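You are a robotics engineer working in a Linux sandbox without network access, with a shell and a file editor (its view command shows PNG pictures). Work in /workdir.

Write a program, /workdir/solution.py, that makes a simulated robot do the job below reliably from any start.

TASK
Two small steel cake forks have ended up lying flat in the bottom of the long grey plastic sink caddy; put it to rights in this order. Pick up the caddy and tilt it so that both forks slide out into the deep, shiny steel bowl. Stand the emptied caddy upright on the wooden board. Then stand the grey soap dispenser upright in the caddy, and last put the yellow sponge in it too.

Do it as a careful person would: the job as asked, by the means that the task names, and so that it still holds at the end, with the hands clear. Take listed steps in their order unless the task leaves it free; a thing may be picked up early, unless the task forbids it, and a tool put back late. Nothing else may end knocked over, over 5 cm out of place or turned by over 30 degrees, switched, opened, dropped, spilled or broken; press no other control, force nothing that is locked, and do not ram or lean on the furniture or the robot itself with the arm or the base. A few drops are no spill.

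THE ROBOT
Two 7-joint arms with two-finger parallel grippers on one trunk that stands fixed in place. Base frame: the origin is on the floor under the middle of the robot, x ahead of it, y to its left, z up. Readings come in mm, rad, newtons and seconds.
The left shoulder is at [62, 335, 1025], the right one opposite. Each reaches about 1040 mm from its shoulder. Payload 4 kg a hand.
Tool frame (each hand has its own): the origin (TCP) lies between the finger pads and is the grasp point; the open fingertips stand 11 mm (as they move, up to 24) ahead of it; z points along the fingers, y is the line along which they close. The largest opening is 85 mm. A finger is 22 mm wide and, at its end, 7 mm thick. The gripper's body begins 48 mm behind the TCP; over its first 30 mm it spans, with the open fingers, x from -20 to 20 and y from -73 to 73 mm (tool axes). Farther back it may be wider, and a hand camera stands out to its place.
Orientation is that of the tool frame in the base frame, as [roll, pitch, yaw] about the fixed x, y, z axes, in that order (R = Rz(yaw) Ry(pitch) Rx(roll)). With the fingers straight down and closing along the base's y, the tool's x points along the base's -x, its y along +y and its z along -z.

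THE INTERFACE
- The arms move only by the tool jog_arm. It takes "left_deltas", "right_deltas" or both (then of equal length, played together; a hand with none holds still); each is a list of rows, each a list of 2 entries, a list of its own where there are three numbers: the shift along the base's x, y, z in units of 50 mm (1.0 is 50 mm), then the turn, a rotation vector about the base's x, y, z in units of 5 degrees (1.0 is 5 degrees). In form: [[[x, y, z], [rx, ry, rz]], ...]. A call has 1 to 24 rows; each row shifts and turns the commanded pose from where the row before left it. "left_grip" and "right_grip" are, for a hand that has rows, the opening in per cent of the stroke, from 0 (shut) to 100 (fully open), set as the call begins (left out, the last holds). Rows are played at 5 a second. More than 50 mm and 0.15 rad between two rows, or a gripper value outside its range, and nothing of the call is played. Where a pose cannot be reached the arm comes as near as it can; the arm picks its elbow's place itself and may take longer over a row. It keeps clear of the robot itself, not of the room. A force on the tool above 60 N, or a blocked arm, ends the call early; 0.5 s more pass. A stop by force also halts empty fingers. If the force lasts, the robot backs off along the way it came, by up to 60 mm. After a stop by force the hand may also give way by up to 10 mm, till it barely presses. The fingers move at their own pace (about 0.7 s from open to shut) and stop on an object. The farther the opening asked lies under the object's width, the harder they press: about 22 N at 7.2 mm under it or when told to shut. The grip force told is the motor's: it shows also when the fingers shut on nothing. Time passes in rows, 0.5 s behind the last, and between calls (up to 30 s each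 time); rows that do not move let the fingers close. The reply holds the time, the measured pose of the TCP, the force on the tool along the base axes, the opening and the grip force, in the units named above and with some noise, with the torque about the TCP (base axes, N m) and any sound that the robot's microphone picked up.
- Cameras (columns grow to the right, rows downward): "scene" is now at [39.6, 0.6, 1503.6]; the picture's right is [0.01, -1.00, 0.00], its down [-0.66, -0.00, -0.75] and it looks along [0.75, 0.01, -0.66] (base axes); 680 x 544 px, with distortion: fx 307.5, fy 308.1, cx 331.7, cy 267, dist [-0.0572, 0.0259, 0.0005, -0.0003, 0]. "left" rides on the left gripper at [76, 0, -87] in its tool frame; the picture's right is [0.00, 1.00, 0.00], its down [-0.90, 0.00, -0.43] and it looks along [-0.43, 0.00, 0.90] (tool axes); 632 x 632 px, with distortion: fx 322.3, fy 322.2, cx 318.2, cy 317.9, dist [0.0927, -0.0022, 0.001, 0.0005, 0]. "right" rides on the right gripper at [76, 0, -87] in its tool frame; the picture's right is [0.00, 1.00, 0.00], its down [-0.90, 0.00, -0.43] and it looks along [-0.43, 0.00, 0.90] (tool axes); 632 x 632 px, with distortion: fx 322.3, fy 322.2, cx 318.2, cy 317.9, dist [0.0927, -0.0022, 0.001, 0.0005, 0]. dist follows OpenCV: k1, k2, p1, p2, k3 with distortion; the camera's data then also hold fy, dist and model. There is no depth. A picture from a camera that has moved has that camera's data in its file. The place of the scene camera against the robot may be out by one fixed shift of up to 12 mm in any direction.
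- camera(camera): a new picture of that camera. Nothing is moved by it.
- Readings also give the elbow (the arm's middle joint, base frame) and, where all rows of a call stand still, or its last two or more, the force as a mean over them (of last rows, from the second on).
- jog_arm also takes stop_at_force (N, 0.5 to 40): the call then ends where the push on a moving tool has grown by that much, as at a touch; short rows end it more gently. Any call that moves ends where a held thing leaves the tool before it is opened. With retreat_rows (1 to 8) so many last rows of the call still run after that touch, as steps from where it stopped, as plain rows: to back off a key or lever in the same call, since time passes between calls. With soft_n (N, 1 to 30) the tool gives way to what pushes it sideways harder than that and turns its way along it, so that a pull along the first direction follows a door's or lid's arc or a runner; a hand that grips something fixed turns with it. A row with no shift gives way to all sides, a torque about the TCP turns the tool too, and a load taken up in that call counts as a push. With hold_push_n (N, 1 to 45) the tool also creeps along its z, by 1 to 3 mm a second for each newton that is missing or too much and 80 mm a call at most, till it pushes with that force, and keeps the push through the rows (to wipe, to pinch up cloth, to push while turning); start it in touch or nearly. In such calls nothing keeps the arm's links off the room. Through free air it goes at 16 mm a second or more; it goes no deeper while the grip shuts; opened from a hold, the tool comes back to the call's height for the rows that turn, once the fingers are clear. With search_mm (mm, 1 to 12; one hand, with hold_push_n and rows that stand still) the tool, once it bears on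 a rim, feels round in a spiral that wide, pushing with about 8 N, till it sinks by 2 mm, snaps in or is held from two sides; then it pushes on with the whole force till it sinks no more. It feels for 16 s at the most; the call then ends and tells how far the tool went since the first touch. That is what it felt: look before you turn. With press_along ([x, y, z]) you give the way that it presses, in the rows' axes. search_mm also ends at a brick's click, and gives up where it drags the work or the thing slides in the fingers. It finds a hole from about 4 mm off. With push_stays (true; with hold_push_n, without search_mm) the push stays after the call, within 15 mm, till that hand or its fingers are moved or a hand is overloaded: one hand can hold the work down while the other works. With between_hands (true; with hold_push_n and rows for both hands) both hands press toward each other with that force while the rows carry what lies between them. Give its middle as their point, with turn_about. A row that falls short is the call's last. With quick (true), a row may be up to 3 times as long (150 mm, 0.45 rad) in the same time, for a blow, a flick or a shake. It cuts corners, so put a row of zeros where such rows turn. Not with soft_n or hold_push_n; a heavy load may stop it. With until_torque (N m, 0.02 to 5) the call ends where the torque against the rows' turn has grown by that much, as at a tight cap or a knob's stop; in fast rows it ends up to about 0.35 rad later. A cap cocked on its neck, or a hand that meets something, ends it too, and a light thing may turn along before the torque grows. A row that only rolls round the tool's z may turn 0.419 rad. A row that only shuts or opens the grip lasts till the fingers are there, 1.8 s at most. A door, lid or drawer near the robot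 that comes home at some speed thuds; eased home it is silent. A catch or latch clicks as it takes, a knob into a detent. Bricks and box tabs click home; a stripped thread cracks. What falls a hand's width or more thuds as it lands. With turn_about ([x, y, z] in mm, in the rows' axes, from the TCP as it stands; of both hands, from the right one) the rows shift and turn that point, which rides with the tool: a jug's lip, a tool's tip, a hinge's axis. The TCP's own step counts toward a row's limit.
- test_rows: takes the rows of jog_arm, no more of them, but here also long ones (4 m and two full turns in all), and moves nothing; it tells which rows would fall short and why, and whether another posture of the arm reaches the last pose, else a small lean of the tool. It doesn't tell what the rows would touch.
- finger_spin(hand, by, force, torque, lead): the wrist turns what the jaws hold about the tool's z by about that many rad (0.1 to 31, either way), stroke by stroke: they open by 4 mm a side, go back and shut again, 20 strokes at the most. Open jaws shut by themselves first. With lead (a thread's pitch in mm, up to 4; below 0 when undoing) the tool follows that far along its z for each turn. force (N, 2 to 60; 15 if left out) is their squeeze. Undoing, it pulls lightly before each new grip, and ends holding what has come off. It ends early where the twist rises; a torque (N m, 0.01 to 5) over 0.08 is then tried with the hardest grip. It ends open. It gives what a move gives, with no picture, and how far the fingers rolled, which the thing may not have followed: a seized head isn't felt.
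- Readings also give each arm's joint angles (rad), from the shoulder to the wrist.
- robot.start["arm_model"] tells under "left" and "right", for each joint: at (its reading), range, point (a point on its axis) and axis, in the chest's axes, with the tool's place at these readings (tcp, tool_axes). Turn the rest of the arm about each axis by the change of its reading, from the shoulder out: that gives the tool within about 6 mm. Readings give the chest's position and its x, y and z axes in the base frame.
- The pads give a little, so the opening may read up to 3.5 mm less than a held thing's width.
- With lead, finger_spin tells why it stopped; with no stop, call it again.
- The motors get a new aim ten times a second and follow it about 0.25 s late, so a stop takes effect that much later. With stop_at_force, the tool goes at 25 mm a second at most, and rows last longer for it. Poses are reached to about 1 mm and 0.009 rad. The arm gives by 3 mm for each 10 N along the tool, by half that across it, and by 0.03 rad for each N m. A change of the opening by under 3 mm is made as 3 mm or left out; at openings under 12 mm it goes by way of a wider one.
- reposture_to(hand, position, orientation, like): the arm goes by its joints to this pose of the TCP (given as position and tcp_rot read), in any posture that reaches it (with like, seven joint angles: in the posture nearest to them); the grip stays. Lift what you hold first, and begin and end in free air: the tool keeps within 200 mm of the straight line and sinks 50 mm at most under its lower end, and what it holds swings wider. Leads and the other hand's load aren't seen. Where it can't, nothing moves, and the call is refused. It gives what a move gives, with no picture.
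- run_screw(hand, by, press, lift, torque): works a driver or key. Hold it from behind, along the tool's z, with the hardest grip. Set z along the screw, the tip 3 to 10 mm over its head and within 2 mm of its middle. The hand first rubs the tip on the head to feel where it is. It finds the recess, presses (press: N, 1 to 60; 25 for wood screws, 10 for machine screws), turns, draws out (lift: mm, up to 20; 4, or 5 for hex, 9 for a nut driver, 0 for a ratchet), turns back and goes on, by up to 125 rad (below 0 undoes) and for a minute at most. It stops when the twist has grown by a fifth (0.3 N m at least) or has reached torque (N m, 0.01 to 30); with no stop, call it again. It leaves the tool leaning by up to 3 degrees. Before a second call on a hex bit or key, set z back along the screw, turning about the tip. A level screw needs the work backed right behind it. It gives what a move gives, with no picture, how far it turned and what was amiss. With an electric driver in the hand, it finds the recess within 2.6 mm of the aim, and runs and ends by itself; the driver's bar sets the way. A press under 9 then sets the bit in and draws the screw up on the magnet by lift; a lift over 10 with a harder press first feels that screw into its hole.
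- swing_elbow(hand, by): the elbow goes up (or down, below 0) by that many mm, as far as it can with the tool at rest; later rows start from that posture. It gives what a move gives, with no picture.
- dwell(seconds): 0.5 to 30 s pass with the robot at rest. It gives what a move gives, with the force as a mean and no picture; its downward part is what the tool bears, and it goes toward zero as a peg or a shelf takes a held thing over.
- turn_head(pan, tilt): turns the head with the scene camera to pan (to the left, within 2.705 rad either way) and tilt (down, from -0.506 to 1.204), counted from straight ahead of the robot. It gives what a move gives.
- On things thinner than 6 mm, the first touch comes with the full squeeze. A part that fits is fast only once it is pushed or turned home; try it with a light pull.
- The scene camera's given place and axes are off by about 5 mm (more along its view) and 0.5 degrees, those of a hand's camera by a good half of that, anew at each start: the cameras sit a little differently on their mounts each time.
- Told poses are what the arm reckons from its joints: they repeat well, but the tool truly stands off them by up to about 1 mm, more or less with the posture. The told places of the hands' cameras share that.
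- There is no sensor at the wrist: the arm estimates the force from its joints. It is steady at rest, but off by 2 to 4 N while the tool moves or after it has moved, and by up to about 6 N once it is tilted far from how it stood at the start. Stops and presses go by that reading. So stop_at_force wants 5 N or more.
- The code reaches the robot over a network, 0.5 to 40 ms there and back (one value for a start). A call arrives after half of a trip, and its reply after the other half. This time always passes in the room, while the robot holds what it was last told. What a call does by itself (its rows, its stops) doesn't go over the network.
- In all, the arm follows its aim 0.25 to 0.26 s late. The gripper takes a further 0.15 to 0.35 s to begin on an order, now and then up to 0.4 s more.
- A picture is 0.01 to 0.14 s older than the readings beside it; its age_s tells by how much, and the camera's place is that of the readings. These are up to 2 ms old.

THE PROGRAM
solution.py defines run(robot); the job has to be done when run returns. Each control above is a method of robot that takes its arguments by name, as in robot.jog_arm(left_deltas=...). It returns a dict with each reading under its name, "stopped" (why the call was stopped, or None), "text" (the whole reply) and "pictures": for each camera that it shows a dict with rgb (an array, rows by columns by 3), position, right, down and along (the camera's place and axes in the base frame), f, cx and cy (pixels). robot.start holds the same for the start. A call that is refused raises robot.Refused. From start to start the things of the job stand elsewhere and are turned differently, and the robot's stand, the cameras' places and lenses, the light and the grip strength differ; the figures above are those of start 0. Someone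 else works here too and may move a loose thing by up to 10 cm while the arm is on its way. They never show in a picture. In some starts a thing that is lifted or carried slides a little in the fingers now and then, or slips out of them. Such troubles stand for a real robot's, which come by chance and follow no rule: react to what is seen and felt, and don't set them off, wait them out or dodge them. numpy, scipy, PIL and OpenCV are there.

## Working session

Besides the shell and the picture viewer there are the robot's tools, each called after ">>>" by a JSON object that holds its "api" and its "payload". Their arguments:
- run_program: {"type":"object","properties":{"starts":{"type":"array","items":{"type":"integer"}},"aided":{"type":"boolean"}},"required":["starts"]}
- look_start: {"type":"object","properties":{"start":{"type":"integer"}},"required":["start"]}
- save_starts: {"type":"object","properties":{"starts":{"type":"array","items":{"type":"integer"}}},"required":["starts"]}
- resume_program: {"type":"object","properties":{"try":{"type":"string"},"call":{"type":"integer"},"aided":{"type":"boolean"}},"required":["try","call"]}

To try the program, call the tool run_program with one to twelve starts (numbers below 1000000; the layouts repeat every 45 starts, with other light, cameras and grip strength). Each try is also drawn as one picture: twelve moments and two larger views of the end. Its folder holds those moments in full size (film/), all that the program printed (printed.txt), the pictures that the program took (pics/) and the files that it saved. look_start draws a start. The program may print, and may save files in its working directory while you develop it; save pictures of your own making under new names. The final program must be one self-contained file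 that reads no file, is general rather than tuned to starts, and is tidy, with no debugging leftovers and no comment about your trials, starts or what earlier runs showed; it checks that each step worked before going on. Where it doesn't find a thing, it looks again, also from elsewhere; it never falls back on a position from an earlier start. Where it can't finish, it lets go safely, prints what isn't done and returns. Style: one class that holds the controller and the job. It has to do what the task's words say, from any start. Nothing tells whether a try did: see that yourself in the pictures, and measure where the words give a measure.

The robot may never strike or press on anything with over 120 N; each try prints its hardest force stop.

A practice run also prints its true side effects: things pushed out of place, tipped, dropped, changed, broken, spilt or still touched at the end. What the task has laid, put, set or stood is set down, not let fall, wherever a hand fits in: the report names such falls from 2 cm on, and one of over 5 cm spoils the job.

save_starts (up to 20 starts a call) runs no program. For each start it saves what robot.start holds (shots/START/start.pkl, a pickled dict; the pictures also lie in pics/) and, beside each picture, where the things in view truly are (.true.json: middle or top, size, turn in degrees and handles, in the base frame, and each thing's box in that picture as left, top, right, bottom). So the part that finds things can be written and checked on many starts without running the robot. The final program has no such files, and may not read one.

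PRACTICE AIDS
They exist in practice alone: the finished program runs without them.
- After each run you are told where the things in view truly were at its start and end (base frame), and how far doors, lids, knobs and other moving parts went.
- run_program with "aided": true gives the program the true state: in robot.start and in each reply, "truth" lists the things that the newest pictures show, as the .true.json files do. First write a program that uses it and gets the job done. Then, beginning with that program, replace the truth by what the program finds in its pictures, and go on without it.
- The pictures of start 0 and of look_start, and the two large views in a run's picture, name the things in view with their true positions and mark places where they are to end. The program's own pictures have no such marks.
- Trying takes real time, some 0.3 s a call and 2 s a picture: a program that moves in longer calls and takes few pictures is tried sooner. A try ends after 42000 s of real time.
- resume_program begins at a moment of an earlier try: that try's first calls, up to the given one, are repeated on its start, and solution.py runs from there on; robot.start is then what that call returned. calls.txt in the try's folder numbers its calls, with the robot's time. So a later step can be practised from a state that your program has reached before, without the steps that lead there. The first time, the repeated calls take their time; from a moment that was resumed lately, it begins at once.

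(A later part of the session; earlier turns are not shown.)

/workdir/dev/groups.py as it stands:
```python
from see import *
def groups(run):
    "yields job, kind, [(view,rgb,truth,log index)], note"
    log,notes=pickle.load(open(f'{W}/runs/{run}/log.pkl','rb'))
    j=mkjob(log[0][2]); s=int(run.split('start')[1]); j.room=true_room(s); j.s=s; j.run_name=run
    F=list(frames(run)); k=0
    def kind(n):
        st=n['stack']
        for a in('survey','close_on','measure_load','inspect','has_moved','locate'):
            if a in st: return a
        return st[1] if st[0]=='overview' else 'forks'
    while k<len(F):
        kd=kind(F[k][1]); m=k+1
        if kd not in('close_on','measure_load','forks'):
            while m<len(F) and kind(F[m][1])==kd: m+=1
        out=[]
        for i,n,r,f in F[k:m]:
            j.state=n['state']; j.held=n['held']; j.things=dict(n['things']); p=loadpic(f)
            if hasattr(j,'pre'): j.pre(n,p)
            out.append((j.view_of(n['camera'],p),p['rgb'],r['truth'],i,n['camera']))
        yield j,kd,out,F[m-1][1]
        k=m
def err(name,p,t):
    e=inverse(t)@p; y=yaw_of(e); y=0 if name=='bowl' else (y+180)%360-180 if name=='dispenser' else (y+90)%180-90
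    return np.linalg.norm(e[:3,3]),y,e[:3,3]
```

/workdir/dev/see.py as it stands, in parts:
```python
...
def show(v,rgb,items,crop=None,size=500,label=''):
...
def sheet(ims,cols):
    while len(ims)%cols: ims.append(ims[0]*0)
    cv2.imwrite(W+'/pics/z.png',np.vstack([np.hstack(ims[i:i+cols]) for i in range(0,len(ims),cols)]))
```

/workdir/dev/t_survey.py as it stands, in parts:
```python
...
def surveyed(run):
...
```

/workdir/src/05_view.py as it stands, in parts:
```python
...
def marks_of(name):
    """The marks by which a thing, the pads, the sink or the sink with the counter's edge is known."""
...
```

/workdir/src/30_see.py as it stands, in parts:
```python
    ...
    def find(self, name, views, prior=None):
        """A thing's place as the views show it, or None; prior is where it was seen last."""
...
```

```bash
cd /workdir && cat src/40_job.py src/90_tail.py src/91_devtail.py src/30_aided.py; cat dev/ed.py
```

```text
    # ----------------------------------------------------------------------------- looking

    def free_hands(self):
        return [hand for hand in HANDS if not self.held or self.held[1] != hand]

    def look_at(self, point, distance, views=()):
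        """Pictures of a point by a free hand, from another side than the views given."""
        heading, lean = combinations(range(0, 360, 30), (5, 20, 35, 48))
        tools = tool_pose(point, heading, lean) @ pose((-60, 0, 87 - distance))
        extra = 0.1 * lean
        for view in views:
            extra += (8 - np.linalg.norm(tools[:, :3, 3] - view["position"], axis=1) / 35).clip(0)
        hand = self.go_to_best(self.free_hands(), tools, extra)
        if not hand:
            return []
        view = self.snap(hand)
        self.rest(hand)
        return [view]

    def overview(self):
        return [self.snap(camera) for camera in ("scene", *HANDS)]

    def survey(self):
        """Finds the kitchen's fittings and all the things of the job."""
        self.register()
        for hand in HANDS:
            self.rest(hand)
        head, *views = self.overview()
        for number, point in enumerate(apply(self.room, SURVEY)):
            views += self.look_at(point, 400)
            if number < 2:
                continue
            for name in SOLIDS:
                place = self.find(name, views) if name not in self.things else None
                if place is not None:
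                    self.things[name] = place
            if len(self.things) == len(SOLIDS):
                return self.calibrate_head(head)
        raise GiveUp("cannot find the " + ", ".join(set(SOLIDS) - set(self.things)))

    def locate(self, name, views):
        """Brings a thing's place up to date, with more pictures if these do not show it."""
        prior = self.things.pop(name, None)
        points = list(apply(self.room, SURVEY))
        if prior is not None:
            points = [apply(prior, [(0, 0, 40)])[0]] * 2 + points
        place = self.find(name, views, prior)
        while place is None and points:
            views = views + self.look_at(points.pop(0), 400, views)
            place = self.find(name, views, prior)
        if place is None:
            raise GiveUp(f"cannot find the {name}")
        self.things[name] = place

    def has_moved(self, name, views, tolerance):
        """Locates a thing anew and tells whether it is off where it was thought to be."""
        corners = combinations((-40, 40), (-20, 20), (0,)).T if name != "bowl" else [(0, 0, 0)]
        before = apply(self.things[name], corners)
        self.locate(name, views)
        return np.linalg.norm(apply(self.things[name], corners) - before, axis=1).max() > tolerance

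    def is_holding(self, name, hand):
        return self.opening(hand) > HOLDS[name].least and self.state[hand + "_grip_force"] > 2

    def check_load(self):
        """Makes sure that the thing is still held and measures how; gives how far it has slid."""
        name, hand, grip = self.held
        if not self.is_holding(name, hand):
            self.held = None
            del self.things[name]
            raise Mishap(f"the {name} slipped out")
        self.held = name, hand, self.measure_load()
        return np.linalg.norm(inverse(self.held[2])[:3, 3] - inverse(grip)[:3, 3])

    # ----------------------------------------------------------------------------- the job

    @staticmethod
    def grips_for(name, grasps):
        """The thing's poses in the tool frame; the caddy's x points away from the hand."""
        grips = inverse(grasps)
        return grips @ pose(yaw=180.0 * (grasps[..., 0, 3] > 0)) if name == "caddy" else grips

    def options_for(self, name):
        def onward(hand, q, tools, grasps):
            if name == "caddy" and not self.poured:
                return self.plan_pour(hand, q, tools, self.grips_for(name, grasps))[0]
            return self.plan_delivery(hand, q, tools, self.grips_for(name, grasps), name)[0]

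        grasps, liking = self.grasps(name)
        tools = self.things[name] @ grasps
        for tried in self.tried:
            liking = liking + 12 * ((np.linalg.norm((tools - tried)[:, :3, 3], axis=1) < 20)
                                    & (np.linalg.norm(turn_between(tried, tools), axis=1) < 0.3))
        return self.plan_grasp(name, grasps, liking, HOLDS[name].wide, onward)

    def rate_ends(self):
        """Prices each end of the caddy for the dispenser by how well the sponge goes in after it."""
        dispenser, costs = self.things["dispenser"], []
        for end in (1, -1):
            self.things["dispenser"] = self.things["caddy"] @ pose((end * DISPENSER_SEAT, 0, CADDY_WALL), 90)
            options = self.options_for("sponge")
            costs.append(min(options[0][0], 70) if options else 100)
        self.things["dispenser"], self.end_costs = dispenser, np.array(costs) - min(costs)

    def pick_up(self, name):
        """Takes a thing and lifts it clear of where it stood."""
        hold = HOLDS[name]
        for cost, hand, q, grasp in self.options_for(name)[:6]:
            if self.travel(hand, q, hold.wide):
                break
        else:
            raise Mishap(f"no way to reach the {name}")
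        print("grasp", name, hand, round(cost), grasp[:3, 3].round(), tilt_of(grasp).round())
        self.tried.append(self.things[name] @ grasp)
        standoff = self.tool(hand)
        try:
            self.close_on(name, hand, grasp)
        except Mishap:
            self.grip(hand, hold.wide)
            self.follow(hand, standoff, stride=15)
            raise
        self.held = name, hand, self.grips_for(name, inverse(self.things[name]) @ self.tool(hand))
        self.things[name] = self.tool(hand) @ self.held[2]
        self.follow(hand, shifted(self.tool(hand), (0, 0, 35)), stride=8)
        if self.check_load() > 10:
            raise Mishap(f"the {name} slid in the fingers")

    def close_on(self, name, hand, grasp):
        """Goes in along the fingers, looking twice more on the way, and shuts them on a thing."""
        planned = self.things[name]
        goal = planned @ grasp
        for distance in (STANDOFF, 40):
            if not self.follow(hand, backed(goal, distance), stride=20):
                raise Mishap(f"the way to the {name} is blocked")
            place = self.find(name, [self.snap(hand)], self.things[name])
            if place is None:
                raise Mishap(f"the {name} is no longer there")
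            self.things[name] = place
            change = inverse(planned) @ place
            if np.linalg.norm(change[:3, 3]) > 20 or abs(yaw_of(change)) > (30 if name == "dispenser" else 12):
                raise Mishap(f"the {name} has moved")
            goal = (place @ pose(yaw=-yaw_of(change)) if name == "dispenser" else place) @ grasp
        if not self.follow(hand, np.array([backed(goal, 35), goal]), stride=5, stop_at_force=12):
            raise Mishap(f"the fingers ran into something at the {name}")
        self.grip(hand, HOLDS[name].squeeze)
        if not self.is_holding(name, hand):
            raise Mishap(f"the fingers missed the {name}")

    def pour(self):
        """Tilts the held caddy over the bowl until no fork is left in it."""
        _, hand, _ = self.held
        for _ in range(5):
            cost, paths, headings = self.plan_pour(
                hand, self.joints(hand)[None], self.tool(hand)[None], self.held[2][None])
            if cost[0] >= UNFIT:
                raise Mishap("no way to the bowl")
            arrived = self.follow(hand, paths[0, :-1], stride=22, sweep=0.08)
            self.check_load()
            if not self.has_moved("bowl", self.overview(), 20) and arrived:
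                break
        else:
            raise Mishap("cannot bring the caddy to the bowl")
        self.tilt(headings[0], POUR_TILTS[:2])
        self.tilt(headings[0], POUR_TILTS[2:])
        away_from_fingers = 1 if inverse(self.held[2])[1, 3] > 0 else -1
        for cant in (20, 10, -15, 0):
            place = self.tool(hand) @ self.held[2]
            self.poured = tilt_of(place) > 85 and not self.sees_forks(place, [self.snap(hand)])
            if self.poured:
                return
            self.tilt(headings[0], SHAKE_TILTS, cant * away_from_fingers * np.hanning(len(SHAKE_TILTS)) ** 0.3)
        raise Mishap("the forks stay in the caddy")

    def tilt(self, heading, tilts, cants=0.0):
        """Takes the held caddy through some tilts over the bowl, as far as there is room for that."""
        _, hand, grip = self.held
        for goal in self.pouring_poses(heading, tilts, cants) @ inverse(grip):
            _, cost = self.trace(hand, self.joints(hand)[None], goal[None, None], CADDY_WALL, ("caddy", grip))
            if cost[0] >= UNFIT or not self.follow(hand, goal, stride=8, sweep=0.035):
                break
        self.call("dwell", seconds=0.7)
        self.check_load()

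    def deliver(self, support, goals=None):
        """Carries the held thing to its place, lowers it till it stands and lets it go."""
        name, hand, _ = self.held
        for _ in range(5):
            cost, paths = self.plan_delivery(hand, self.joints(hand)[None], self.tool(hand)[None],
                                             self.held[2][None], name, goals)
            if cost[0] >= UNFIT:
                break
            goal = paths[0, -1] @ self.held[2]
            arrived = self.follow(hand, paths[0, :-3], stride=22, sweep=0.08)
            self.check_load()
            if support:
                before = self.things[support]
                if self.has_moved(support, self.overview(), 15):
                    continue
                goal = self.things[support] @ inverse(before) @ goal
            if arrived and self.lower(goal):
                return self.let_go()
        raise Mishap(f"cannot set the {name} down")

    def lower(self, goal):
        """Lowers the held thing to a pose; if it meets something above that, lifts it again."""
        name, hand, grip = self.held
        top, end = self.tool(hand), goal @ inverse(grip)
        height = max(top[2, 3] - end[2, 3], 12)
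        above = shifted(end, (0, 0, height))
        self.follow(hand, above, stride=10, sweep=0.04)
        if self.follow(hand, shifted(end, (0, 0, 12)), stride=5, stop_at_force=10):
            self.follow(hand, shifted(end, (0, 0, -3)), stride=2, stop_at_force=7)
        gap = self.tool(hand)[2, 3] - end[2, 3]
        print(" down", round(gap, 1))
        if gap < 12:
            return True
        self.follow(hand, above, stride=10)
        self.check_load()
        return False

    def let_go(self):
        name, hand, grip = self.held
        self.things[name], self.held = self.tool(hand) @ grip, None
        self.grip(hand, width_between_pads(name, grip) + HOLDS[name].release)
        self.follow(hand, backed(self.tool(hand), STANDOFF), stride=15)

    def put_back(self):
        """Sets the held thing down where it came from, or else on the counter nearby."""
        name, hand, grip = self.held
        origin = self.things[name]
        offset = (self.tool(hand) @ grip - origin)[:3, 3]
        if np.linalg.norm(offset) < 60 and (offset[2] < 6 or self.lower(origin)):
            return self.let_go()
        x, y, yaw = combinations(range(-120, 121, 60), range(-120, 121, 60), range(0, 360, 30))
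        places = pose(np.c_[x, y, 0 * x + COUNTER] + origin[:3, 3] * (1, 1, 0), yaw_of(origin) + yaw)
        feet = apply(inverse(self.room) @ places, load_spheres(name)[:, :3])
        self.deliver(None, (places, np.hypot(x, y) / 20 + UNFIT * ~on_counter(feet, 30).all(1), ()))

    def make_safe(self):
        """Sets down what is held and takes both hands away."""
        try:
            if self.held:
                self.put_back()
        except Mishap:
            if self.held:
                name, hand, grip = self.held
                drop = lowest(self.tool(hand) @ grip, name) - COUNTER
                self.follow(hand, shifted(self.tool(hand), (0, 0, -drop)), stride=5, stop_at_force=7)
                self.let_go()
        for hand in HANDS:
            self.rest(hand)

    def is_placed(self, name):
        """Whether a thing, as last seen, stands where the job wants it."""
        support = "board" if name == "caddy" else "caddy"
        within = inverse(self.things[support]) @ self.things[name]
        x, y, z = apply(within, [(0, 0, 15)])[0]
        if name == "caddy":
            return self.poured and np.hypot(x, y) < 35 and tilt_of(within) < 8
        return abs(x) < 80 and abs(y) < 25 and z < 45 and (name == "sponge" or tilt_of(within) < 10)

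    def inspect(self, name):
        """Looks into the caddy from above and tells whether a thing's step is done."""
        views = self.look_at(apply(self.things["caddy"], [(0, 0, 40)])[0], 330) + self.overview()
        for other in SOLIDS:
            self.locate(other, views)
        if self.sees_forks(self.things["caddy"], views[:1]):
            self.poured = False
        return self.is_placed(name)

    def errand(self, name):
        """Takes a thing to its place, trying again after mishaps."""
        for _ in range(8):
            try:
                if name == "dispenser":
                    self.rate_ends()
                self.pick_up(name)
                if name == "caddy" and not self.poured:
                    self.pour()
                self.deliver("board" if name == "caddy" else "caddy")
                if self.inspect(name):
                    return
            except Mishap as mishap:
                print(f"Trying again: {mishap}.")
                self.make_safe()
                self.locate(name, self.overview())
                if self.is_placed(name):
                    return
        raise GiveUp(f"the {name} is not in its place")

    def run(self):
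        try:
            self.survey()
            for name in HOLDS:
                self.errand(name)
        except GiveUp as trouble:
            print("Not done:", trouble)
        self.make_safe()

def run(robot):
    CaddyJob(robot).run()

class Logger:
    def __init__(s, robot):
        s.r=robot; s.start=robot.start; s.Refused=robot.Refused; s.log=[('start',{},{k:v for k,v in robot.start.items() if k!='pictures'})]; s.notes={}
    def note(s,job,camera):
        import inspect
        s.notes[len(s.log)-1]=dict(camera=camera,held=job.held,things=dict(job.things),room=job.room,state={k:v for k,v in job.state.items() if k!='pictures'},stack=[f.function for f in inspect.stack()[2:8] if f.function[0]!='<'])
    def __getattr__(s, name):
        def f(**k):
            try: r=getattr(s.r,name)(**k)
            except s.Refused as e:
                s.log.append((name,k,{'refused':str(e)})); print('REFUSED',name,e); raise
            s.log.append((name,k,{a:b for a,b in r.items() if a!='pictures'}))
            if r.get('stopped') and 'stop_at_force' not in k: print('STOPPED',len(s.log)-1,name,r['stopped'])
            return r
        return f
def run(robot):
    import pickle
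    L=Logger(robot); job=CaddyJob(L)
    try: job.run()
    finally: pickle.dump((L.log,L.notes),open('log.pkl','wb'))

    NAMES={'caddy':'sink caddy','bowl':'small steel mixing bowl','board':'sandwich board','sponge':'dish sponge','dispenser':'washing-up liquid dispenser'}
    def snap(self, camera):
        r=self.call('camera',camera=camera); self.robot.note(self,camera)
        return {'truth':r['truth'],'position':np.array(r['pictures'][camera]['position'])}
    def register(self):
        sp=[t for t in self.robot.start['truth'] if t['name']=='dish sponge'][0]['centre']
        self.room=(pose(yaw=45) if sp[1]>-500 else pose((sp[0]-450,0,0)))@pose((447,-480,0))
    def find(self,name,views,prior=None):
        for v in views[::-1]:
            for t in v['truth']:
                if t['name']==self.NAMES[name] and 'centre' in t:
                    if 'corners' in t:
                        c=np.array(t['corners']); d=c[1]-c[0]
                        p=pose((*t['centre'][:2],t['top_z']-30),np.degrees(np.arctan2(d[1],d[0]))+(0 if np.linalg.norm(d)>np.linalg.norm(c[2]-c[1]) else 90))
                    else:
                        if t['tilt']>20: raise GiveUp('tipped '+name)
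                        p=pose((*t['centre'][:2],t['foot_top_z'][0]),t['yaw']-90*(name=='dispenser'))
                    if prior is not None and name!='dispenser' and (inverse(prior)@p)[0,0]<0: p=p@pose(yaw=180)
                    return p
    def calibrate_head(self,view): pass
    def measure_load(self):
        name,hand,grip=self.held
        v=self.snap(hand); p=self.tool(hand)@grip; h={'caddy':27.5,'dispenser':62.5,'sponge':15}[name]
        for t in v['truth']:
            if t['name']==self.NAMES[name] and 'centre' in t:
                d=np.array(t['centre'])-apply(p,[(0,0,h)])[0]
                if np.linalg.norm(d)>6: print('  load',name,d.round(),'tilt',tilt_of(p).round(),t.get('tilt'),'w',self.opening(hand))
                if name=='caddy' and np.linalg.norm(d)<14: return grip
                return inverse(self.tool(hand))@shifted(p,d)
        print('  load not seen'); return grip
    def sees_forks(self,place,views):
        F=[apply(inverse(place),[t['centre']])[0] for v in views for t in v['truth'] if t['name']=='cake fork']
        return any(abs(f[0])<95 and abs(f[1])<40 and -10<f[2]<40 for f in F)
def edit(p,*pairs):
    p='/workdir/'+p; s=open(p).read()
    for a,b in pairs:
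        assert a in s,(p,a)
        s=s.replace(a,b)
    open(p,'w').write(s)
def between(p,a,b,new):
    p='/workdir/'+p; s=open(p).read(); i=s.index(a); k=s.index(b,i) if b else len(s)
    open(p,'w').write(s[:i]+new+s[k:])
```

```bash
cd /workdir && cat dev/see.py dev/t_survey.py dev/t_all.py dev/t_rep.py dev/lg.py; ls runs; ls runs/010_* | head -30
```

```text
from data import *
import types,time
SRC=lambda *fs:''.join(open(W+'/src/'+f).read() for f in fs)
exec(SRC('00_head.py','05_view.py','10_ctl.py','20_plan.py','30_see.py','40_job.py'))
NAMES={'caddy':'sink caddy','bowl':'small steel mixing bowl','board':'sandwich board','sponge':'dish sponge','dispenser':'washing-up liquid dispenser'}
def true_room(s):
    sp=truth(s%45)['dish sponge']['centre']
    return (pose(yaw=45) if sp[1]>-500 else pose((sp[0]-450,0,0)))@pose((447,-480,0))
def true_place(name,T):
    for t in T:
        if t['name']==NAMES[name] and 'centre' in t:
            if 'corners' in t:
                c=np.array(t['corners']); d=c[1]-c[0]
                return pose((*t['centre'][:2],t['top_z']-30),np.degrees(np.arctan2(d[1],d[0]))+(0 if np.linalg.norm(d)>np.linalg.norm(c[2]-c[1]) else 90))
            if t['tilt']>20: return None
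            return pose((*t['centre'][:2],t['foot_top_z'][0]),t['yaw']-90*(name=='dispenser'))
def mkjob(st):
    class R: start=st
    return CaddyJob(R)
def show(v,rgb,items,crop=None,size=500,label=''):
    im=(255*(rgb[...,::-1]/255.)**.7*(.6+.4*v.layers[...,3:])).astype(np.uint8); M=np.array([[1.,0,0],[0,1,0]])*size/max(im.shape)
    if crop is not None:
        u=project(v,crop[0][None])[0]; k=size/(crop[1]*v.focus[0]/np.linalg.norm(crop[0]-v.frame[:3,3])); k=max(k,size/640); M=np.array([[k,0,size/2-k*u[0]],[0,k,size/2-k*u[1]]])
    im=cv2.warpAffine(im,M,(size,size),flags=cv2.INTER_CUBIC)
    for rows,P,c in items:
        p=outline(v,rows,P[None]).points
        for u in project(v,p)@M[:,:2].T+M[:,2]: cv2.circle(im,tuple((u*8).astype(int).tolist()),10,c,-1,cv2.LINE_AA,3)
    cv2.putText(im,label,(4,14),0,.45,(0,255,255))
    return im
def sheet(ims,cols):
    while len(ims)%cols: ims.append(ims[0]*0)
    cv2.imwrite(W+'/pics/z.png',np.vstack([np.hstack(ims[i:i+cols]) for i in range(0,len(ims),cols)]))
from groups import *
def surveyed(run):
    G=groups(run); j,kd,out,n=next(G); assert kd=='survey'
    views=[o[0] for o in out[1:]]; head=out[0][0]; j.things={}; j.info={}
    for h in HANDS: j.calibrate_hand([v for v in views if v.camera==h])
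    r0=j.find_room(head); j.room=refine(views,marks_of('room'),r0,r0,(0,0,.02,15,15,0),(25,18,12,8,5,4))
    for name in PARTS:
        p=j.find(name,views); j.info[name]=j.dbg
        if p is not None: j.things[name]=p
    j.calibrate_head(head); j.hs=0
    return j,G,out
if __name__=='__main__':
  for run in RUNS[int(sys.argv[1])::2]:
    t=time.time(); j,G,out=surveyed(run); T=list(truth(j.s%45).values()); e=inverse(true_room(j.s))@j.room
    L=f'{run[4:]:8s} {e[0,3]:3.0f} {e[1,3]:3.0f} {yaw_of(e):4.1f}'; H=[]
    for name in PARTS:
        P,S=j.info[name]; C=apply(P,[(0,0,15)])[:,0]; far=np.linalg.norm(C-C[S.argmax()],axis=1)>45; tp=true_place(name,T)
        d,y,_=err(name,j.things[name],tp)
        L+=f' |{d:5.1f} {y:4.0f} {S.max():.2f} {S[far].max(initial=0):.2f}'
        H.append(err(name,refine([out[0][0]],marks_of(name),tp,pose(tp[:3,3]),(0,0,.1,20,20,0)),tp)[0])
    print(L,f'| {j.hs:.2f}',np.round(H).astype(int),flush=True)
from t_survey import *
def centre(name,T):
    for t in T:
        if t['name']==NAMES[name] and 'centre' in t: return np.array(t['centre']),t
    return None,None
H={'caddy':27.5,'dispenser':62.5,'sponge':15,'bowl':55.5,'board':6}
OUT=[]
for run in RUNS[int(sys.argv[1])::2]:
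    j,G,_=surveyed(run); room=j.room
    for j,kd,out,n in G:
        views=[o[0] for o in out]; T=[t for o in out[::-1] for t in o[2]]; cam=out[0][4]
        if j.held:
            c,t=centre(j.held[0],T); j.things[j.held[0]]=j.tool(j.held[1])@j.held[2]
        if kd=='close_on': names=[min(HOLDS,key=lambda k:abs(HOLDS[k].wide-j.opening(cam)))]
        elif kd in('pour','deliver'): names=['bowl' if kd=='pour' else 'board' if j.held[0]=='caddy' else 'caddy']
        elif kd in('inspect','errand','locate'): names=list(PARTS)
        elif kd=='measure_load':
            name,hand,grip=j.held; p=j.tool(hand)@j.measure_load(views); p0=j.tool(hand)@grip
            if c is not None:
                R=j.tool(hand)[:3,:3]
                OUT.append(dict(run=run,i=out[0][3],kd=kd,name=name,e=(apply(p,[(0,0,H[name])])[0]-c)@R,e0=(apply(p0,[(0,0,H[name])])[0]-c)@R,tilt=(tilt_of(p),tilt_of(p0),t.get('tilt')),s=agreement(views,marks_of(name),p[None],2.5,(-1.5,1.5))[0],p=p))
            continue
        else: continue
        for name in names:
            prior=j.things.pop(name,None); c,t=centre(name,T); rec=dict(run=run,i=out[0][3],kd=kd,name=name)
            j.dbg=None; p=j.find(name,views,prior)
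            if j.dbg is not None:
                P,S=j.dbg; b=P[S.argmax()]; C=apply(P,[(0,0,H[name])])[:,0]
                if c is None and prior is not None: c=apply(prior,[(0,0,H[name])])[0]; rec['unseen']=1
                if c is not None:
                    d=np.linalg.norm(C-c,axis=1); tp=true_place(name,T)
                    rec.update(e=C[S.argmax()]-c,s=S.max(),sfalse=S[d>25].max(initial=0),yaw=err(name,b,tp)[1] if tp is not None else 0,p=b,isprior=S.argmax()==len(S)-1)
            OUT.append(rec)
            if prior is not None: j.things[name]=prior
    pickle.dump(OUT,open(f'/tmp/all{sys.argv[1]}.pkl','wb'))
from see import *
O=sum([pickle.load(open(f'/tmp/all{k}.pkl','rb')) for k in(0,1)],[])
for kd,name in sorted({(o['kd'],o['name']) for o in O}):
    R=[o for o in O if (o['kd'],o['name'])==(kd,name) and 'e' in o]
    if not R: continue
    e=np.linalg.norm([o['e'] for o in R],axis=1); s=np.array([o['s'] for o in R])
    if kd=='measure_load':
        print(kd,name,len(R),'err',np.percentile(e,(50,90,100)).round(1),'before',np.percentile(np.linalg.norm([o['e0'] for o in R],axis=1),(50,90,100)).round(1),'s',np.percentile(s,(0,10,50)).round(2),[(R[k]['run'],R[k]['i']) for k in np.argsort(-e)[:3]])
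    else:
        ok=s>FOUND[name]
        print(kd,name,len(R),'found',ok.sum(),'err',np.percentile(e[ok],(50,90,100)).round(1) if ok.any() else '','s',np.percentile(s,(0,10,50)).round(2),'false',max(o['sfalse'] for o in R).round(2),[(R[k]['run'],R[k]['i']) for k in np.flatnonzero(ok&(e>9))[:3]],'miss',[(R[k]['run'],R[k]['i']) for k in np.flatnonzero(~ok)[:3]])
from common import *
exec(''.join(open(W+'/src/'+f).read() for f in('00_head.py','10_ctl.py','20_plan.py')))
def load(run):
    log,notes=pickle.load(open(f'{W}/runs/{run}/log.pkl','rb')); return log,notes
def job_of(log):
    class R: pass
    R.start=log[0][2]; return CaddyJob(R)
if __name__=='__main__':
    log,notes=load(sys.argv[1]); j=job_of(log); room=[n['room'] for n in notes.values() if n['room'] is not None][-1]
    for i in range(int(sys.argv[2]),int(sys.argv[3])+1):
        n,k,r=log[i]
        if n=='camera': print(i,'camera',k['camera'],notes.get(i,{}).get('stack')); continue
        h=k.get('hand') or ('left' if 'left_deltas' in k else 'right')
        if h+'_position' not in r: print(i,n,r); continue
        j.state=r; _,P,_=j.forward(h,j.joints(h)[None]); f=lambda p:apply(inverse(room),[p])[0].round().astype(int)
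        print(i,n,h[0],len(k.get(h+'_deltas',[])),'tcp',f(r[h+'_position']),'wrist',f(P[0,5]),'elb',f(P[0,3]),'w',r[h+'_grip_width'],r[h+'_grip_force'],'F',r[h+'_force'],(r['stopped'] or '')[:30])
003_start4
004_start4
005_start4
006_start12
006_start16
007_start16
008_start0
008_start1
008_start16
008_start19
008_start30
008_start8
009_start15
009_start2
009_start22
009_start27
009_start3
009_start31
009_start34
009_start7
010_start10
010_start13
010_start15
010_start18
010_start2
010_start34
010_start5
010_start7
010_start76
010_start9
runs/010_start10:
calls.txt
film
film.png
log.pkl
pics
printed.txt
solution.py

runs/010_start13:
calls.txt
film
film.png
log.pkl
pics
printed.txt
solution.py

runs/010_start15:
calls.txt
film
film.png
log.pkl
pics
printed.txt
solution.py

runs/010_start18:
calls.txt
film
```

```bash
cd /workdir/dev && export OMP_NUM_THREADS=1 && (nohup python t_all.py 0 > /tmp/all0.log 2>&1 &) ; cd /workdir/dev && export OMP_NUM_THREADS=1 && (nohup python t_all.py 1 > /tmp/all1.log 2>&1 &) ; sleep 3; cat /workdir/dev/groups.py /workdir/dev/data.py /workdir/dev/t_fk2.py; cat /workdir/runs/010_start10/printed.txt; head -20 /workdir/runs/010_start10/calls.txt
```

```text
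from see import *
def groups(run):
    "yields job, kind, [(view,rgb,truth,log index)], note"
    log,notes=pickle.load(open(f'{W}/runs/{run}/log.pkl','rb'))
    j=mkjob(log[0][2]); s=int(run.split('start')[1]); j.room=true_room(s); j.s=s; j.run_name=run
    F=list(frames(run)); k=0
    def kind(n):
        st=n['stack']
        for a in('survey','close_on','measure_load','inspect','has_moved','locate'):
            if a in st: return a
        return st[1] if st[0]=='overview' else 'forks'
    while k<len(F):
        kd=kind(F[k][1]); m=k+1
        if kd not in('close_on','measure_load','forks'):
            while m<len(F) and kind(F[m][1])==kd: m+=1
        out=[]
        for i,n,r,f in F[k:m]:
            j.state=n['state']; j.held=n['held']; j.things=dict(n['things']); p=loadpic(f)
            if hasattr(j,'pre'): j.pre(n,p)
            out.append((j.view_of(n['camera'],p),p['rgb'],r['truth'],i,n['camera']))
        yield j,kd,out,F[m-1][1]
        k=m
def err(name,p,t):
    e=inverse(t)@p; y=yaw_of(e); y=0 if name=='bowl' else (y+180)%360-180 if name=='dispenser' else (y+90)%180-90
    return np.linalg.norm(e[:3,3]),y,e[:3,3]
from common import *
import glob
def frames(run):
    "yields (log index, note, reply, picture path)"
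    log,notes=pickle.load(open(f'{W}/runs/{run}/log.pkl','rb'))
    fs=sorted(f for f in glob.glob(f'{W}/runs/{run}/pics/*.png') if not os.path.basename(f).startswith('000'))
    idx=[i for i,l in enumerate(log) if l[0]=='camera']
    assert len(fs)==len(idx),(run,len(fs),len(idx))
    for i,f in zip(idx,fs):
        assert log[i][1]['camera'] in f
        yield i,notes[i],log[i][2],f
RUNS=sorted(os.path.basename(r) for r in glob.glob(W+'/runs/0*') if os.path.basename(r)>='008' and os.path.exists(r+'/log.pkl'))
from see import *
R=sum([pickle.load(open(f'/tmp/fk{k}.pkl','rb')) for k in(0,1)],[])
Y=sorted([r for r in R if r[3]],key=lambda r:r[4]); N=sorted([r for r in R if not r[3]],key=lambda r:-r[4]); print(len(Y),len(N))
for r in Y[:8]+N[:10]: print(r[:8])
print(np.percentile([r[4] for r in Y],(10,50)),np.percentile([r[4] for r in N],(50,90)),sorted(r[6] for r in R if r[2] in('inspect','forks'))[:8])
ims=[]
for r in Y[:8]+N[:10]: im=r[8][...,::-1].copy(); cv2.putText(im,f'{r[0]} {r[1]} n{r[3]} {r[4]}',(3,14),0,.45,(0,255,255)); ims.append(im)
sheet(ims,6)
grasp caddy left 16 [65. 41. 43.] 145.0
 down 3.1
grasp dispenser left 3 [ 0.  0. 72.] 120.0
STOPPED 78 jog_arm stopped in row 4 (left hand): the held thing left the tool; the commanded pose is now the measured one
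Trying again: the dispenser slipped out.
Not done: tipped dispenser
1 2.4 s reposture_to
2 4.6 s reposture_to
3 6.0 s reposture_to
4 8.4 s reposture_to
5 11.0 s reposture_to
6 11.0 s camera
7 11.1 s camera
8 11.2 s camera
9 13.8 s reposture_to
10 16.4 s reposture_to
11 16.4 s camera
12 18.9 s reposture_to
13 21.3 s reposture_to
14 24.6 s reposture_to
15 24.6 s camera
16 27.8 s reposture_to
17 31.6 s reposture_to
18 35.4 s reposture_to
19 35.4 s camera
20 39.3 s reposture_to
```

View /workdir/runs/010_start13/film.png

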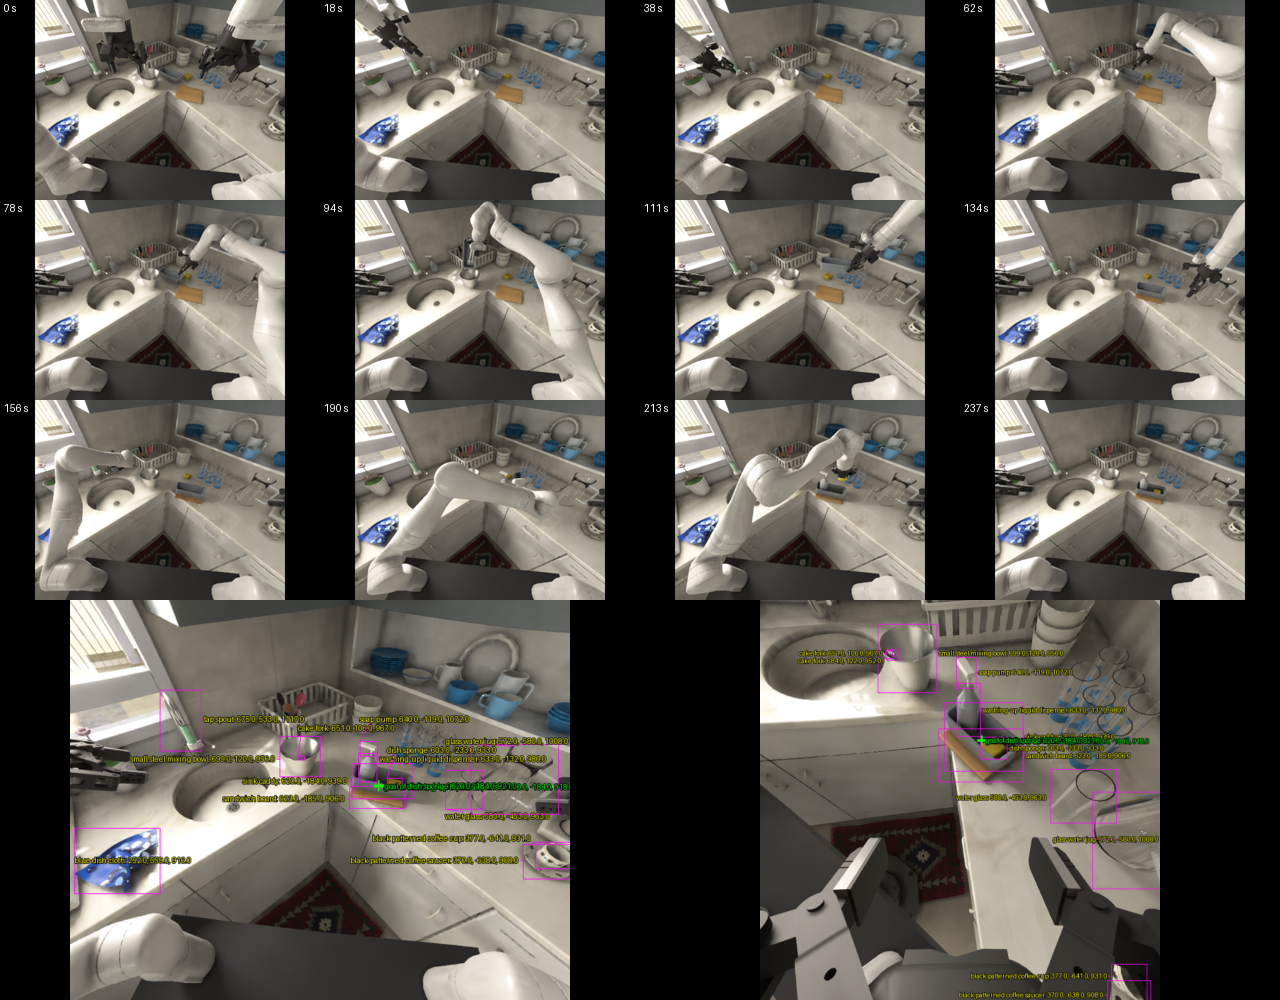

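```bash
cd /workdir && grep -H -E "STOPPED|Trying|load " runs/00[89]*/printed.txt runs/010*/printed.txt | sed 's/runs\///; s/\/printed.txt//; s/the commanded pose.*//' | cut -c1-150 | head -70; cd dev; OMP_NUM_THREADS=1 python lg.py 010_start10 70 84
```

```text
008_start0:  load caddy [-3.  1. -4.] tilt 1.0 5 w 6.1
008_start0:  load caddy [-2. -4.  1.] tilt 73.0 76 w 6.1
008_start0:  load caddy [-2. -4.  1.] tilt 88.0 91 w 6.1
008_start0:  load caddy [-2. -3.  3.] tilt 118.0 121 w 6.1
008_start0:  load caddy [-3.  2.  3.] tilt 0.0 3 w 6.1
008_start0:  load dispenser [-0.  1. -0.] tilt 0.0 0 w 55.3
008_start0:  load dispenser [-0.  0.  0.] tilt 0.0 0 w 55.3
008_start0:Trying again: the fingers missed the sponge.
008_start0:Trying again: the fingers missed the sponge.
008_start0:Trying again: the fingers missed the sponge.
008_start0:STOPPED 149 reposture_to stopped (right hand): the arm was blocked; 
008_start0:Trying again: the fingers missed the sponge.
008_start0:Trying again: the fingers missed the sponge.
008_start0:Trying again: the fingers missed the sponge.
008_start1:  load caddy [-0.  0.  1.] tilt 1.0 4 w 5.9
008_start1:  load caddy [-1.  1. -1.] tilt 72.0 72 w 5.9
008_start1:  load caddy [-1.  1. -1.] tilt 88.0 88 w 5.9
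008_start1:  load caddy [-1.  1. -1.] tilt 118.0 118 w 5.9
008_start1:  load caddy [1. 1. 0.] tilt 0.0 3 w 5.9
008_start1:  load dispenser [1. 1. 0.] tilt 0.0 0 w 54.8
008_start1:  load dispenser [ 0. -1. -0.] tilt 0.0 0 w 54.8
008_start1:Trying again: the fingers missed the sponge.
008_start1:STOPPED 110 jog_arm stopped in row 4 (right hand): the arm was blocked (forearm on something outside); 
008_start1:Trying again: the fingers missed the sponge.
008_start1:STOPPED 128 jog_arm stopped in row 5 (right hand): the arm was blocked (forearm on something outside); 
008_start1:Trying again: the fingers missed the sponge.
008_start1:STOPPED 146 jog_arm stopped in row 4 (right hand): the arm was blocked (forearm on something outside); 
008_start1:Trying again: the fingers missed the sponge.
008_start1:STOPPED 164 jog_arm stopped in row 4 (right hand): the arm was blocked (forearm on something outside); 
008_start1:Trying again: the fingers missed the sponge.
008_start1:STOPPED 182 jog_arm stopped in row 4 (right hand): the arm was blocked; 
008_start1:Trying again: the fingers missed the sponge.
008_start1:STOPPED 200 jog_arm stopped in row 4 (right hand): the arm was blocked; 
008_start16:  load caddy [-1.  0.  2.] tilt 1.0 4 w 6.0
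008_start16:  load caddy [-0. -2.  0.] tilt 77.0 77 w 6.0
008_start16:  load caddy [ 0. -2. -0.] tilt 88.0 88 w 6.0
008_start16:  load caddy [-1. -1. -1.] tilt 118.0 118 w 6.0
008_start16:  load caddy [ 1. -1.  1.] tilt 0.0 4 w 6.0
008_start16:  load dispenser [-0. -1.  0.] tilt 0.0 0 w 54.7
008_start16:  load dispenser [ 1. -1. -7.] tilt 0.0 2 w 54.7
008_start16:Trying again: the fingers missed the sponge.
008_start16:STOPPED 104 jog_arm stopped in row 1 (right hand): the arm was blocked (forearm on something outside); 
008_start16:Trying again: the fingers missed the sponge.
008_start16:Trying again: the fingers missed the sponge.
008_start16:Trying again: the fingers missed the sponge.
008_start16:STOPPED 157 jog_arm stopped in row 4 (right hand): the arm was blocked; 
008_start16:Trying again: the fingers missed the sponge.
008_start16:Trying again: the fingers missed the sponge.
008_start19:  load caddy [-1. -2.  2.] tilt 1.0 4 w 6.0
008_start19:  load caddy [-2.  0.  1.] tilt 74.0 73 w 6.0
008_start19:  load caddy [-2.  1.  0.] tilt 88.0 88 w 6.0
008_start19:  load caddy [-2.  1. -1.] tilt 118.0 118 w 6.0
008_start19:  load caddy [-2. -1.  1.] tilt 0.0 4 w 6.0
008_start19:  load dispenser [-0. -0. -2.] tilt 0.0 0 w 23.7
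008_start19:  load dispenser [-0.  0. -0.] tilt 0.0 0 w 23.7
008_start19:Trying again: the fingers missed the sponge.
008_start19:Trying again: the fingers missed the sponge.
008_start19:Trying again: the fingers missed the sponge.
008_start19:Trying again: the fingers missed the sponge.
008_start19:Trying again: the fingers missed the sponge.
008_start19:Trying again: the fingers missed the sponge.
008_start30:  load caddy [-0. -3.  2.] tilt 1.0 4 w 6.0
008_start30:  load caddy [-4.  1. -0.] tilt 75.0 74 w 6.0
008_start30:  load caddy [-3.  2. -0.] tilt 88.0 88 w 6.0
008_start30:  load caddy [-4.  2. -1.] tilt 118.0 118 w 6.0
008_start30:  load caddy [0. 3. 2.] tilt 0.0 3 w 6.0
008_start30:  load dispenser [1. 0. 0.] tilt 0.0 0 w 54.4
008_start30:  load dispenser [0. 1. 1.] tilt 0.0 0 w 54.4
008_start30:Trying again: the fingers missed the sponge.
008_start30:STOPPED 103 jog_arm stopped in row 5 (right hand): the arm was blocked (forearm on something outside); 
70 jog_arm l 1 tcp [ 362  192 1022] wrist [  96  159 1177] elb [  43  441 1305] w 75.9 0.1 F [1.3, -1.7, 2.1] 
71 camera left ['close_on', 'pick_up', 'errand', 'run', 'run']
72 jog_arm l 4 tcp [415 198 993] wrist [ 149  164 1148] elb [  70  438 1280] w 75.9 0.0 F [0.8, -2.1, 2.2] 
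73 camera left ['close_on', 'pick_up', 'errand', 'run', 'run']
74 jog_arm l 8 tcp [448 203 971] wrist [ 182  172 1127] elb [  87  439 1263] w 75.9 0.1 F [1.2, -1.8, 1.7] 
75 jog_arm l 4 tcp [448 203 972] wrist [ 182  171 1127] elb [  87  438 1263] w 54.9 37.7 F [1.7, -2.0, 1.9] 
76 jog_arm l 5 tcp [ 448  203 1007] wrist [ 182  171 1162] elb [  80  446 1276] w 54.9 37.6 F [1.5, -1.9, 0.6] 
77 camera left ['measure_load', 'check_load', 'pick_up', 'errand', 'run', 'run']
78 jog_arm l 24 tcp [ 448  203 1085] wrist [ 181  172 1240] elb [  66  458 1300] w 6.5 2.3 F [2.0, -1.7, 2.8] stopped in row 4 (left hand): 
79 jog_arm l 4 tcp [ 448  203 1085] wrist [ 181  172 1240] elb [  66  458 1300] w 85.3 0.1 F [1.8, -1.7, 2.3] 
80 reposture_to l 0 tcp [ 222   15 1206] wrist [ -13  175 1326] elb [ -35  484 1377] w 85.3 0.1 F [-1.1, -0.8, 3.2] 
81 reposture_to l 0 tcp [ -90  -29 1300] wrist [-186  253 1379] elb [-119  557 1427] w 85.3 0.1 F [-2.8, -1.2, 3.2] 
82 reposture_to l 0 tcp [  48   68 1380] wrist [ -30  366 1419] elb [-150  655 1445] w 85.3 0.1 F [-1.8, -1.4, 2.5] 
83 reposture_to l 0 tcp [ 111  279 1329] wrist [  40  556 1445] elb [-227  723 1439] w 85.3 0.1 F [-2.7, -0.7, 2.8] 
84 reposture_to l 0 tcp [  20  522 1240] wrist [ -16  757 1438] elb [-329  753 1406] w 85.3 0.1 F [-1.3, -0.2, 3.3] 
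```

```bash
cd /workdir && grep -H -E "STOPPED|Trying|load " runs/009*/printed.txt runs/010*/printed.txt | sed 's/runs\///; s/\/printed.txt//; s/the commanded pose.*//' | awk '{ if ($0 ~ /load/) { match($0,/\[.*\]/); s=substr($0,RSTART+1,RLENGTH-2); n=split(s,a," "); m=0; for(i=1;i<=n;i++){v=a[i]+0; m+=v*v}; if (m>150) print } else print }' | cut -c1-140 | head -50; sed -n 74,82p runs/010_start10/calls.txt
```

```text
009_start15:Trying again: no way to the bowl.
009_start15:  load caddy [-2.  8. 13.] tilt 12.0 5 w 10.8
009_start2:Trying again: no way to the bowl.
009_start27:Trying again: no way to reach the sponge.
009_start31:  load caddy [  1.   4. -34.] tilt 1.0 0 w 6.0
009_start31:Trying again: the caddy slid in the fingers.
009_start31:STOPPED 54 jog_arm stopped in row 5 (right hand): the held thing left the tool; 
009_start31:Trying again: the caddy slipped out.
009_start31:  load caddy [  2.   3. -31.] tilt 1.0 0 w 6.5
009_start31:Trying again: the caddy slid in the fingers.
009_start34:Trying again: the forks stay in the caddy.
009_start34:Trying again: the forks stay in the caddy.
009_start34:Trying again: the forks stay in the caddy.
009_start34:Trying again: the forks stay in the caddy.
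009_start7:Trying again: the forks stay in the caddy.
009_start7:Trying again: the forks stay in the caddy.
010_start10:STOPPED 78 jog_arm stopped in row 4 (left hand): the held thing left the tool; 
010_start10:Trying again: the dispenser slipped out.
010_start13:STOPPED 33 jog_arm stopped in row 5 (right hand): the held thing left the tool; 
010_start13:Trying again: the caddy slipped out.
010_start15:  load caddy [14.  0. -0.] tilt 73.0 76 w 6.0
010_start15:  load caddy [13.  1.  4.] tilt 88.0 91 w 6.0
010_start15:  load caddy [12.  0.  9.] tilt 118.0 121 w 6.0
010_start18:Trying again: the fingers ran into something at the caddy.
010_start18:Trying again: the fingers ran into something at the caddy.
010_start18:Trying again: the fingers ran into something at the caddy.
010_start18:Trying again: the fingers ran into something at the caddy.
010_start18:Trying again: the fingers ran into something at the caddy.
010_start18:Trying again: the fingers ran into something at the caddy.
010_start18:Trying again: the fingers ran into something at the caddy.
010_start18:Trying again: the fingers ran into something at the caddy.
010_start2:STOPPED 32 jog_arm stopped in row 9 (right hand): the held thing left the tool; 
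010_start2:Trying again: the caddy slipped out.
010_start5:Trying again: the forks stay in the caddy.
74 125.7 s jog_arm
75 128.2 s jog_arm
76 129.7 s jog_arm
77 129.8 s camera
78 131.2 s jog_arm
79 133.3 s jog_arm
80 135.3 s reposture_to
81 137.8 s reposture_to
82 140.5 s reposture_to
```

```bash
cd /workdir/dev && for i in $(seq 1 56); do pgrep -f t_all.py >/dev/null || break; sleep 10; done; cat /tmp/all0.log /tmp/all1.log | tail -5; OMP_NUM_THREADS=1 python t_rep.py | sed 's/_start/s/g' | cut -c1-230
```

```text
close_on caddy 74 found 74 err [1.4 2.4 3.2] s [0.63 0.67 0.7 ] false 0.59 [] miss []
close_on dispenser 30 found 30 err [1.6 2.9 4.3] s [0.51 0.64 0.71] false 0.51 [] miss []
close_on sponge 28 found 28 err [1.  1.4 2.1] s [0.82 0.83 0.85] false 0.45 [] miss []
deliver board 21 found 21 err [1.4 2.8 3.2] s [0.68 0.72 0.78] false 0.6 [] miss []
deliver caddy 34 found 32 err [1.2 2.2 4.6] s [0.45 0.56 0.65] false 0.43 [] miss [('008s16', 76), ('010s34', 83)]
errand board 58 found 58 err [1.7 3.3 3.8] s [0.59 0.61 0.68] false 0.44 [] miss []
errand bowl 58 found 58 err [2.  2.6 3.7] s [0.75 0.76 0.82] false 0.6 [] miss []
errand caddy 58 found 56 err [ 1.6  4.1 10.9] s [0.19 0.65 0.68] false 0.42 [('010s5', 57)] miss [('009s31', 58), ('010s13', 37)]
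errand dispenser 58 found 57 err [1.5 3.6 3.9] s [0.45 0.59 0.64] false 0.48 [] miss [('010s10', 85)]
errand sponge 58 found 58 err [2.3 6.5 8.5] s [0.64 0.68 0.75] false 0.36 [] miss []
inspect board 55 found 55 err [1.1 2.4 3.4] s [0.57 0.63 0.68] false 0.44 [] miss []
inspect bowl 55 found 42 err [2.4 3.8 4.6] s [0.42 0.6  0.79] false 0.6 [] miss [('008s0', 56), ('010s10', 60), ('010s2', 138)]
inspect caddy 55 found 55 err [1.4 2.5 6.4] s [0.63 0.67 0.72] false 0.48 [] miss []
inspect dispenser 55 found 51 err [1.5 2.8 4.5] s [0.32 0.56 0.65] false 0.56 [] miss [('008s0', 56), ('010s10', 60), ('008s19', 58)]
inspect sponge 55 found 55 err [1.6 3.5 6.5] s [0.68 0.71 0.8 ] false 0.29 [] miss []
measure_load caddy 160 err [ 5.1 14.3 27.1] before [ 2.8  5.2 34. ] s [0.33 0.46 0.54] [('009s34', 44), ('010s5', 45), ('010s7', 47)]
measure_load dispenser 41 err [1.  2.2 7.4] before [1.  2.2 7.4] s [0.05 0.23 0.41] [('008s16', 75), ('010s5', 127), ('010s15', 86)]
measure_load sponge 28 err [2.5 4.5 5.3] before [2.2 3.5 5.7] s [0.39 0.55 0.62] [('010s76', 105), ('010s2', 125), ('009s7', 199)]
pour bowl 28 found 28 err [2.3 3.9 6.5] s [0.68 0.72 0.74] false 0.65 [] miss []
```

```bash
cd /workdir/dev && cat > t_miss.py <<'EOF'
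from t_survey import *
ims=[]
for run,i0,name in [('009_start31',58,'caddy'),('010_start13',37,'caddy'),('010_start10',85,'dispenser'),('008_start0',56,'dispenser')]:
    j,G,_=surveyed(run)
    for j,kd,out,n in G:
        if out[0][3]!=i0: continue
        views=[o[0] for o in out]; T=[t for o in out[::-1] for t in o[2]]
        t=[t for t in T if t['name']==NAMES[name]]; print(run,kd,[{k:v for k,v in x.items() if k in('centre','tilt','yaw')} for x in t[:1]])
        prior=j.things.pop(name,None); j.find(name,views,prior); P,S=j.dbg; print(S.round(2))
        c=np.array(t[0]['centre']) if t else prior[:3,3]
        for o in out[-3:]: ims.append(show(o[0],o[1],[(marks_of(name),P[S.argmax()],(0,0,255))],(c,400),330,f'{run} {o[4]}'))
        break
sheet(ims,3)
EOF
OMP_NUM_THREADS=1 python t_miss.py
```

```text
009_start31 errand [{'centre': [483.0, -622.0, 927.0], 'yaw': -80.0, 'tilt': 0}]
[0.19 0.16 0.16]
010_start13 errand [{'centre': [803.0, -43.0, 927.0], 'yaw': 60.0, 'tilt': 0}]
[0.36 0.32 0.28]
010_start10 errand [{'centre': [815.0, 515.0, 934.0], 'yaw': -168.0, 'tilt': 82}]
[0.29 0.31 0.26 0.45 0.33 0.32]
008_start0 inspect [{'centre': [848.0, 412.0, 963.0], 'yaw': -21.0, 'tilt': 0}]
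[0.3  0.3  0.28 0.33 0.37 0.34 0.24]
```

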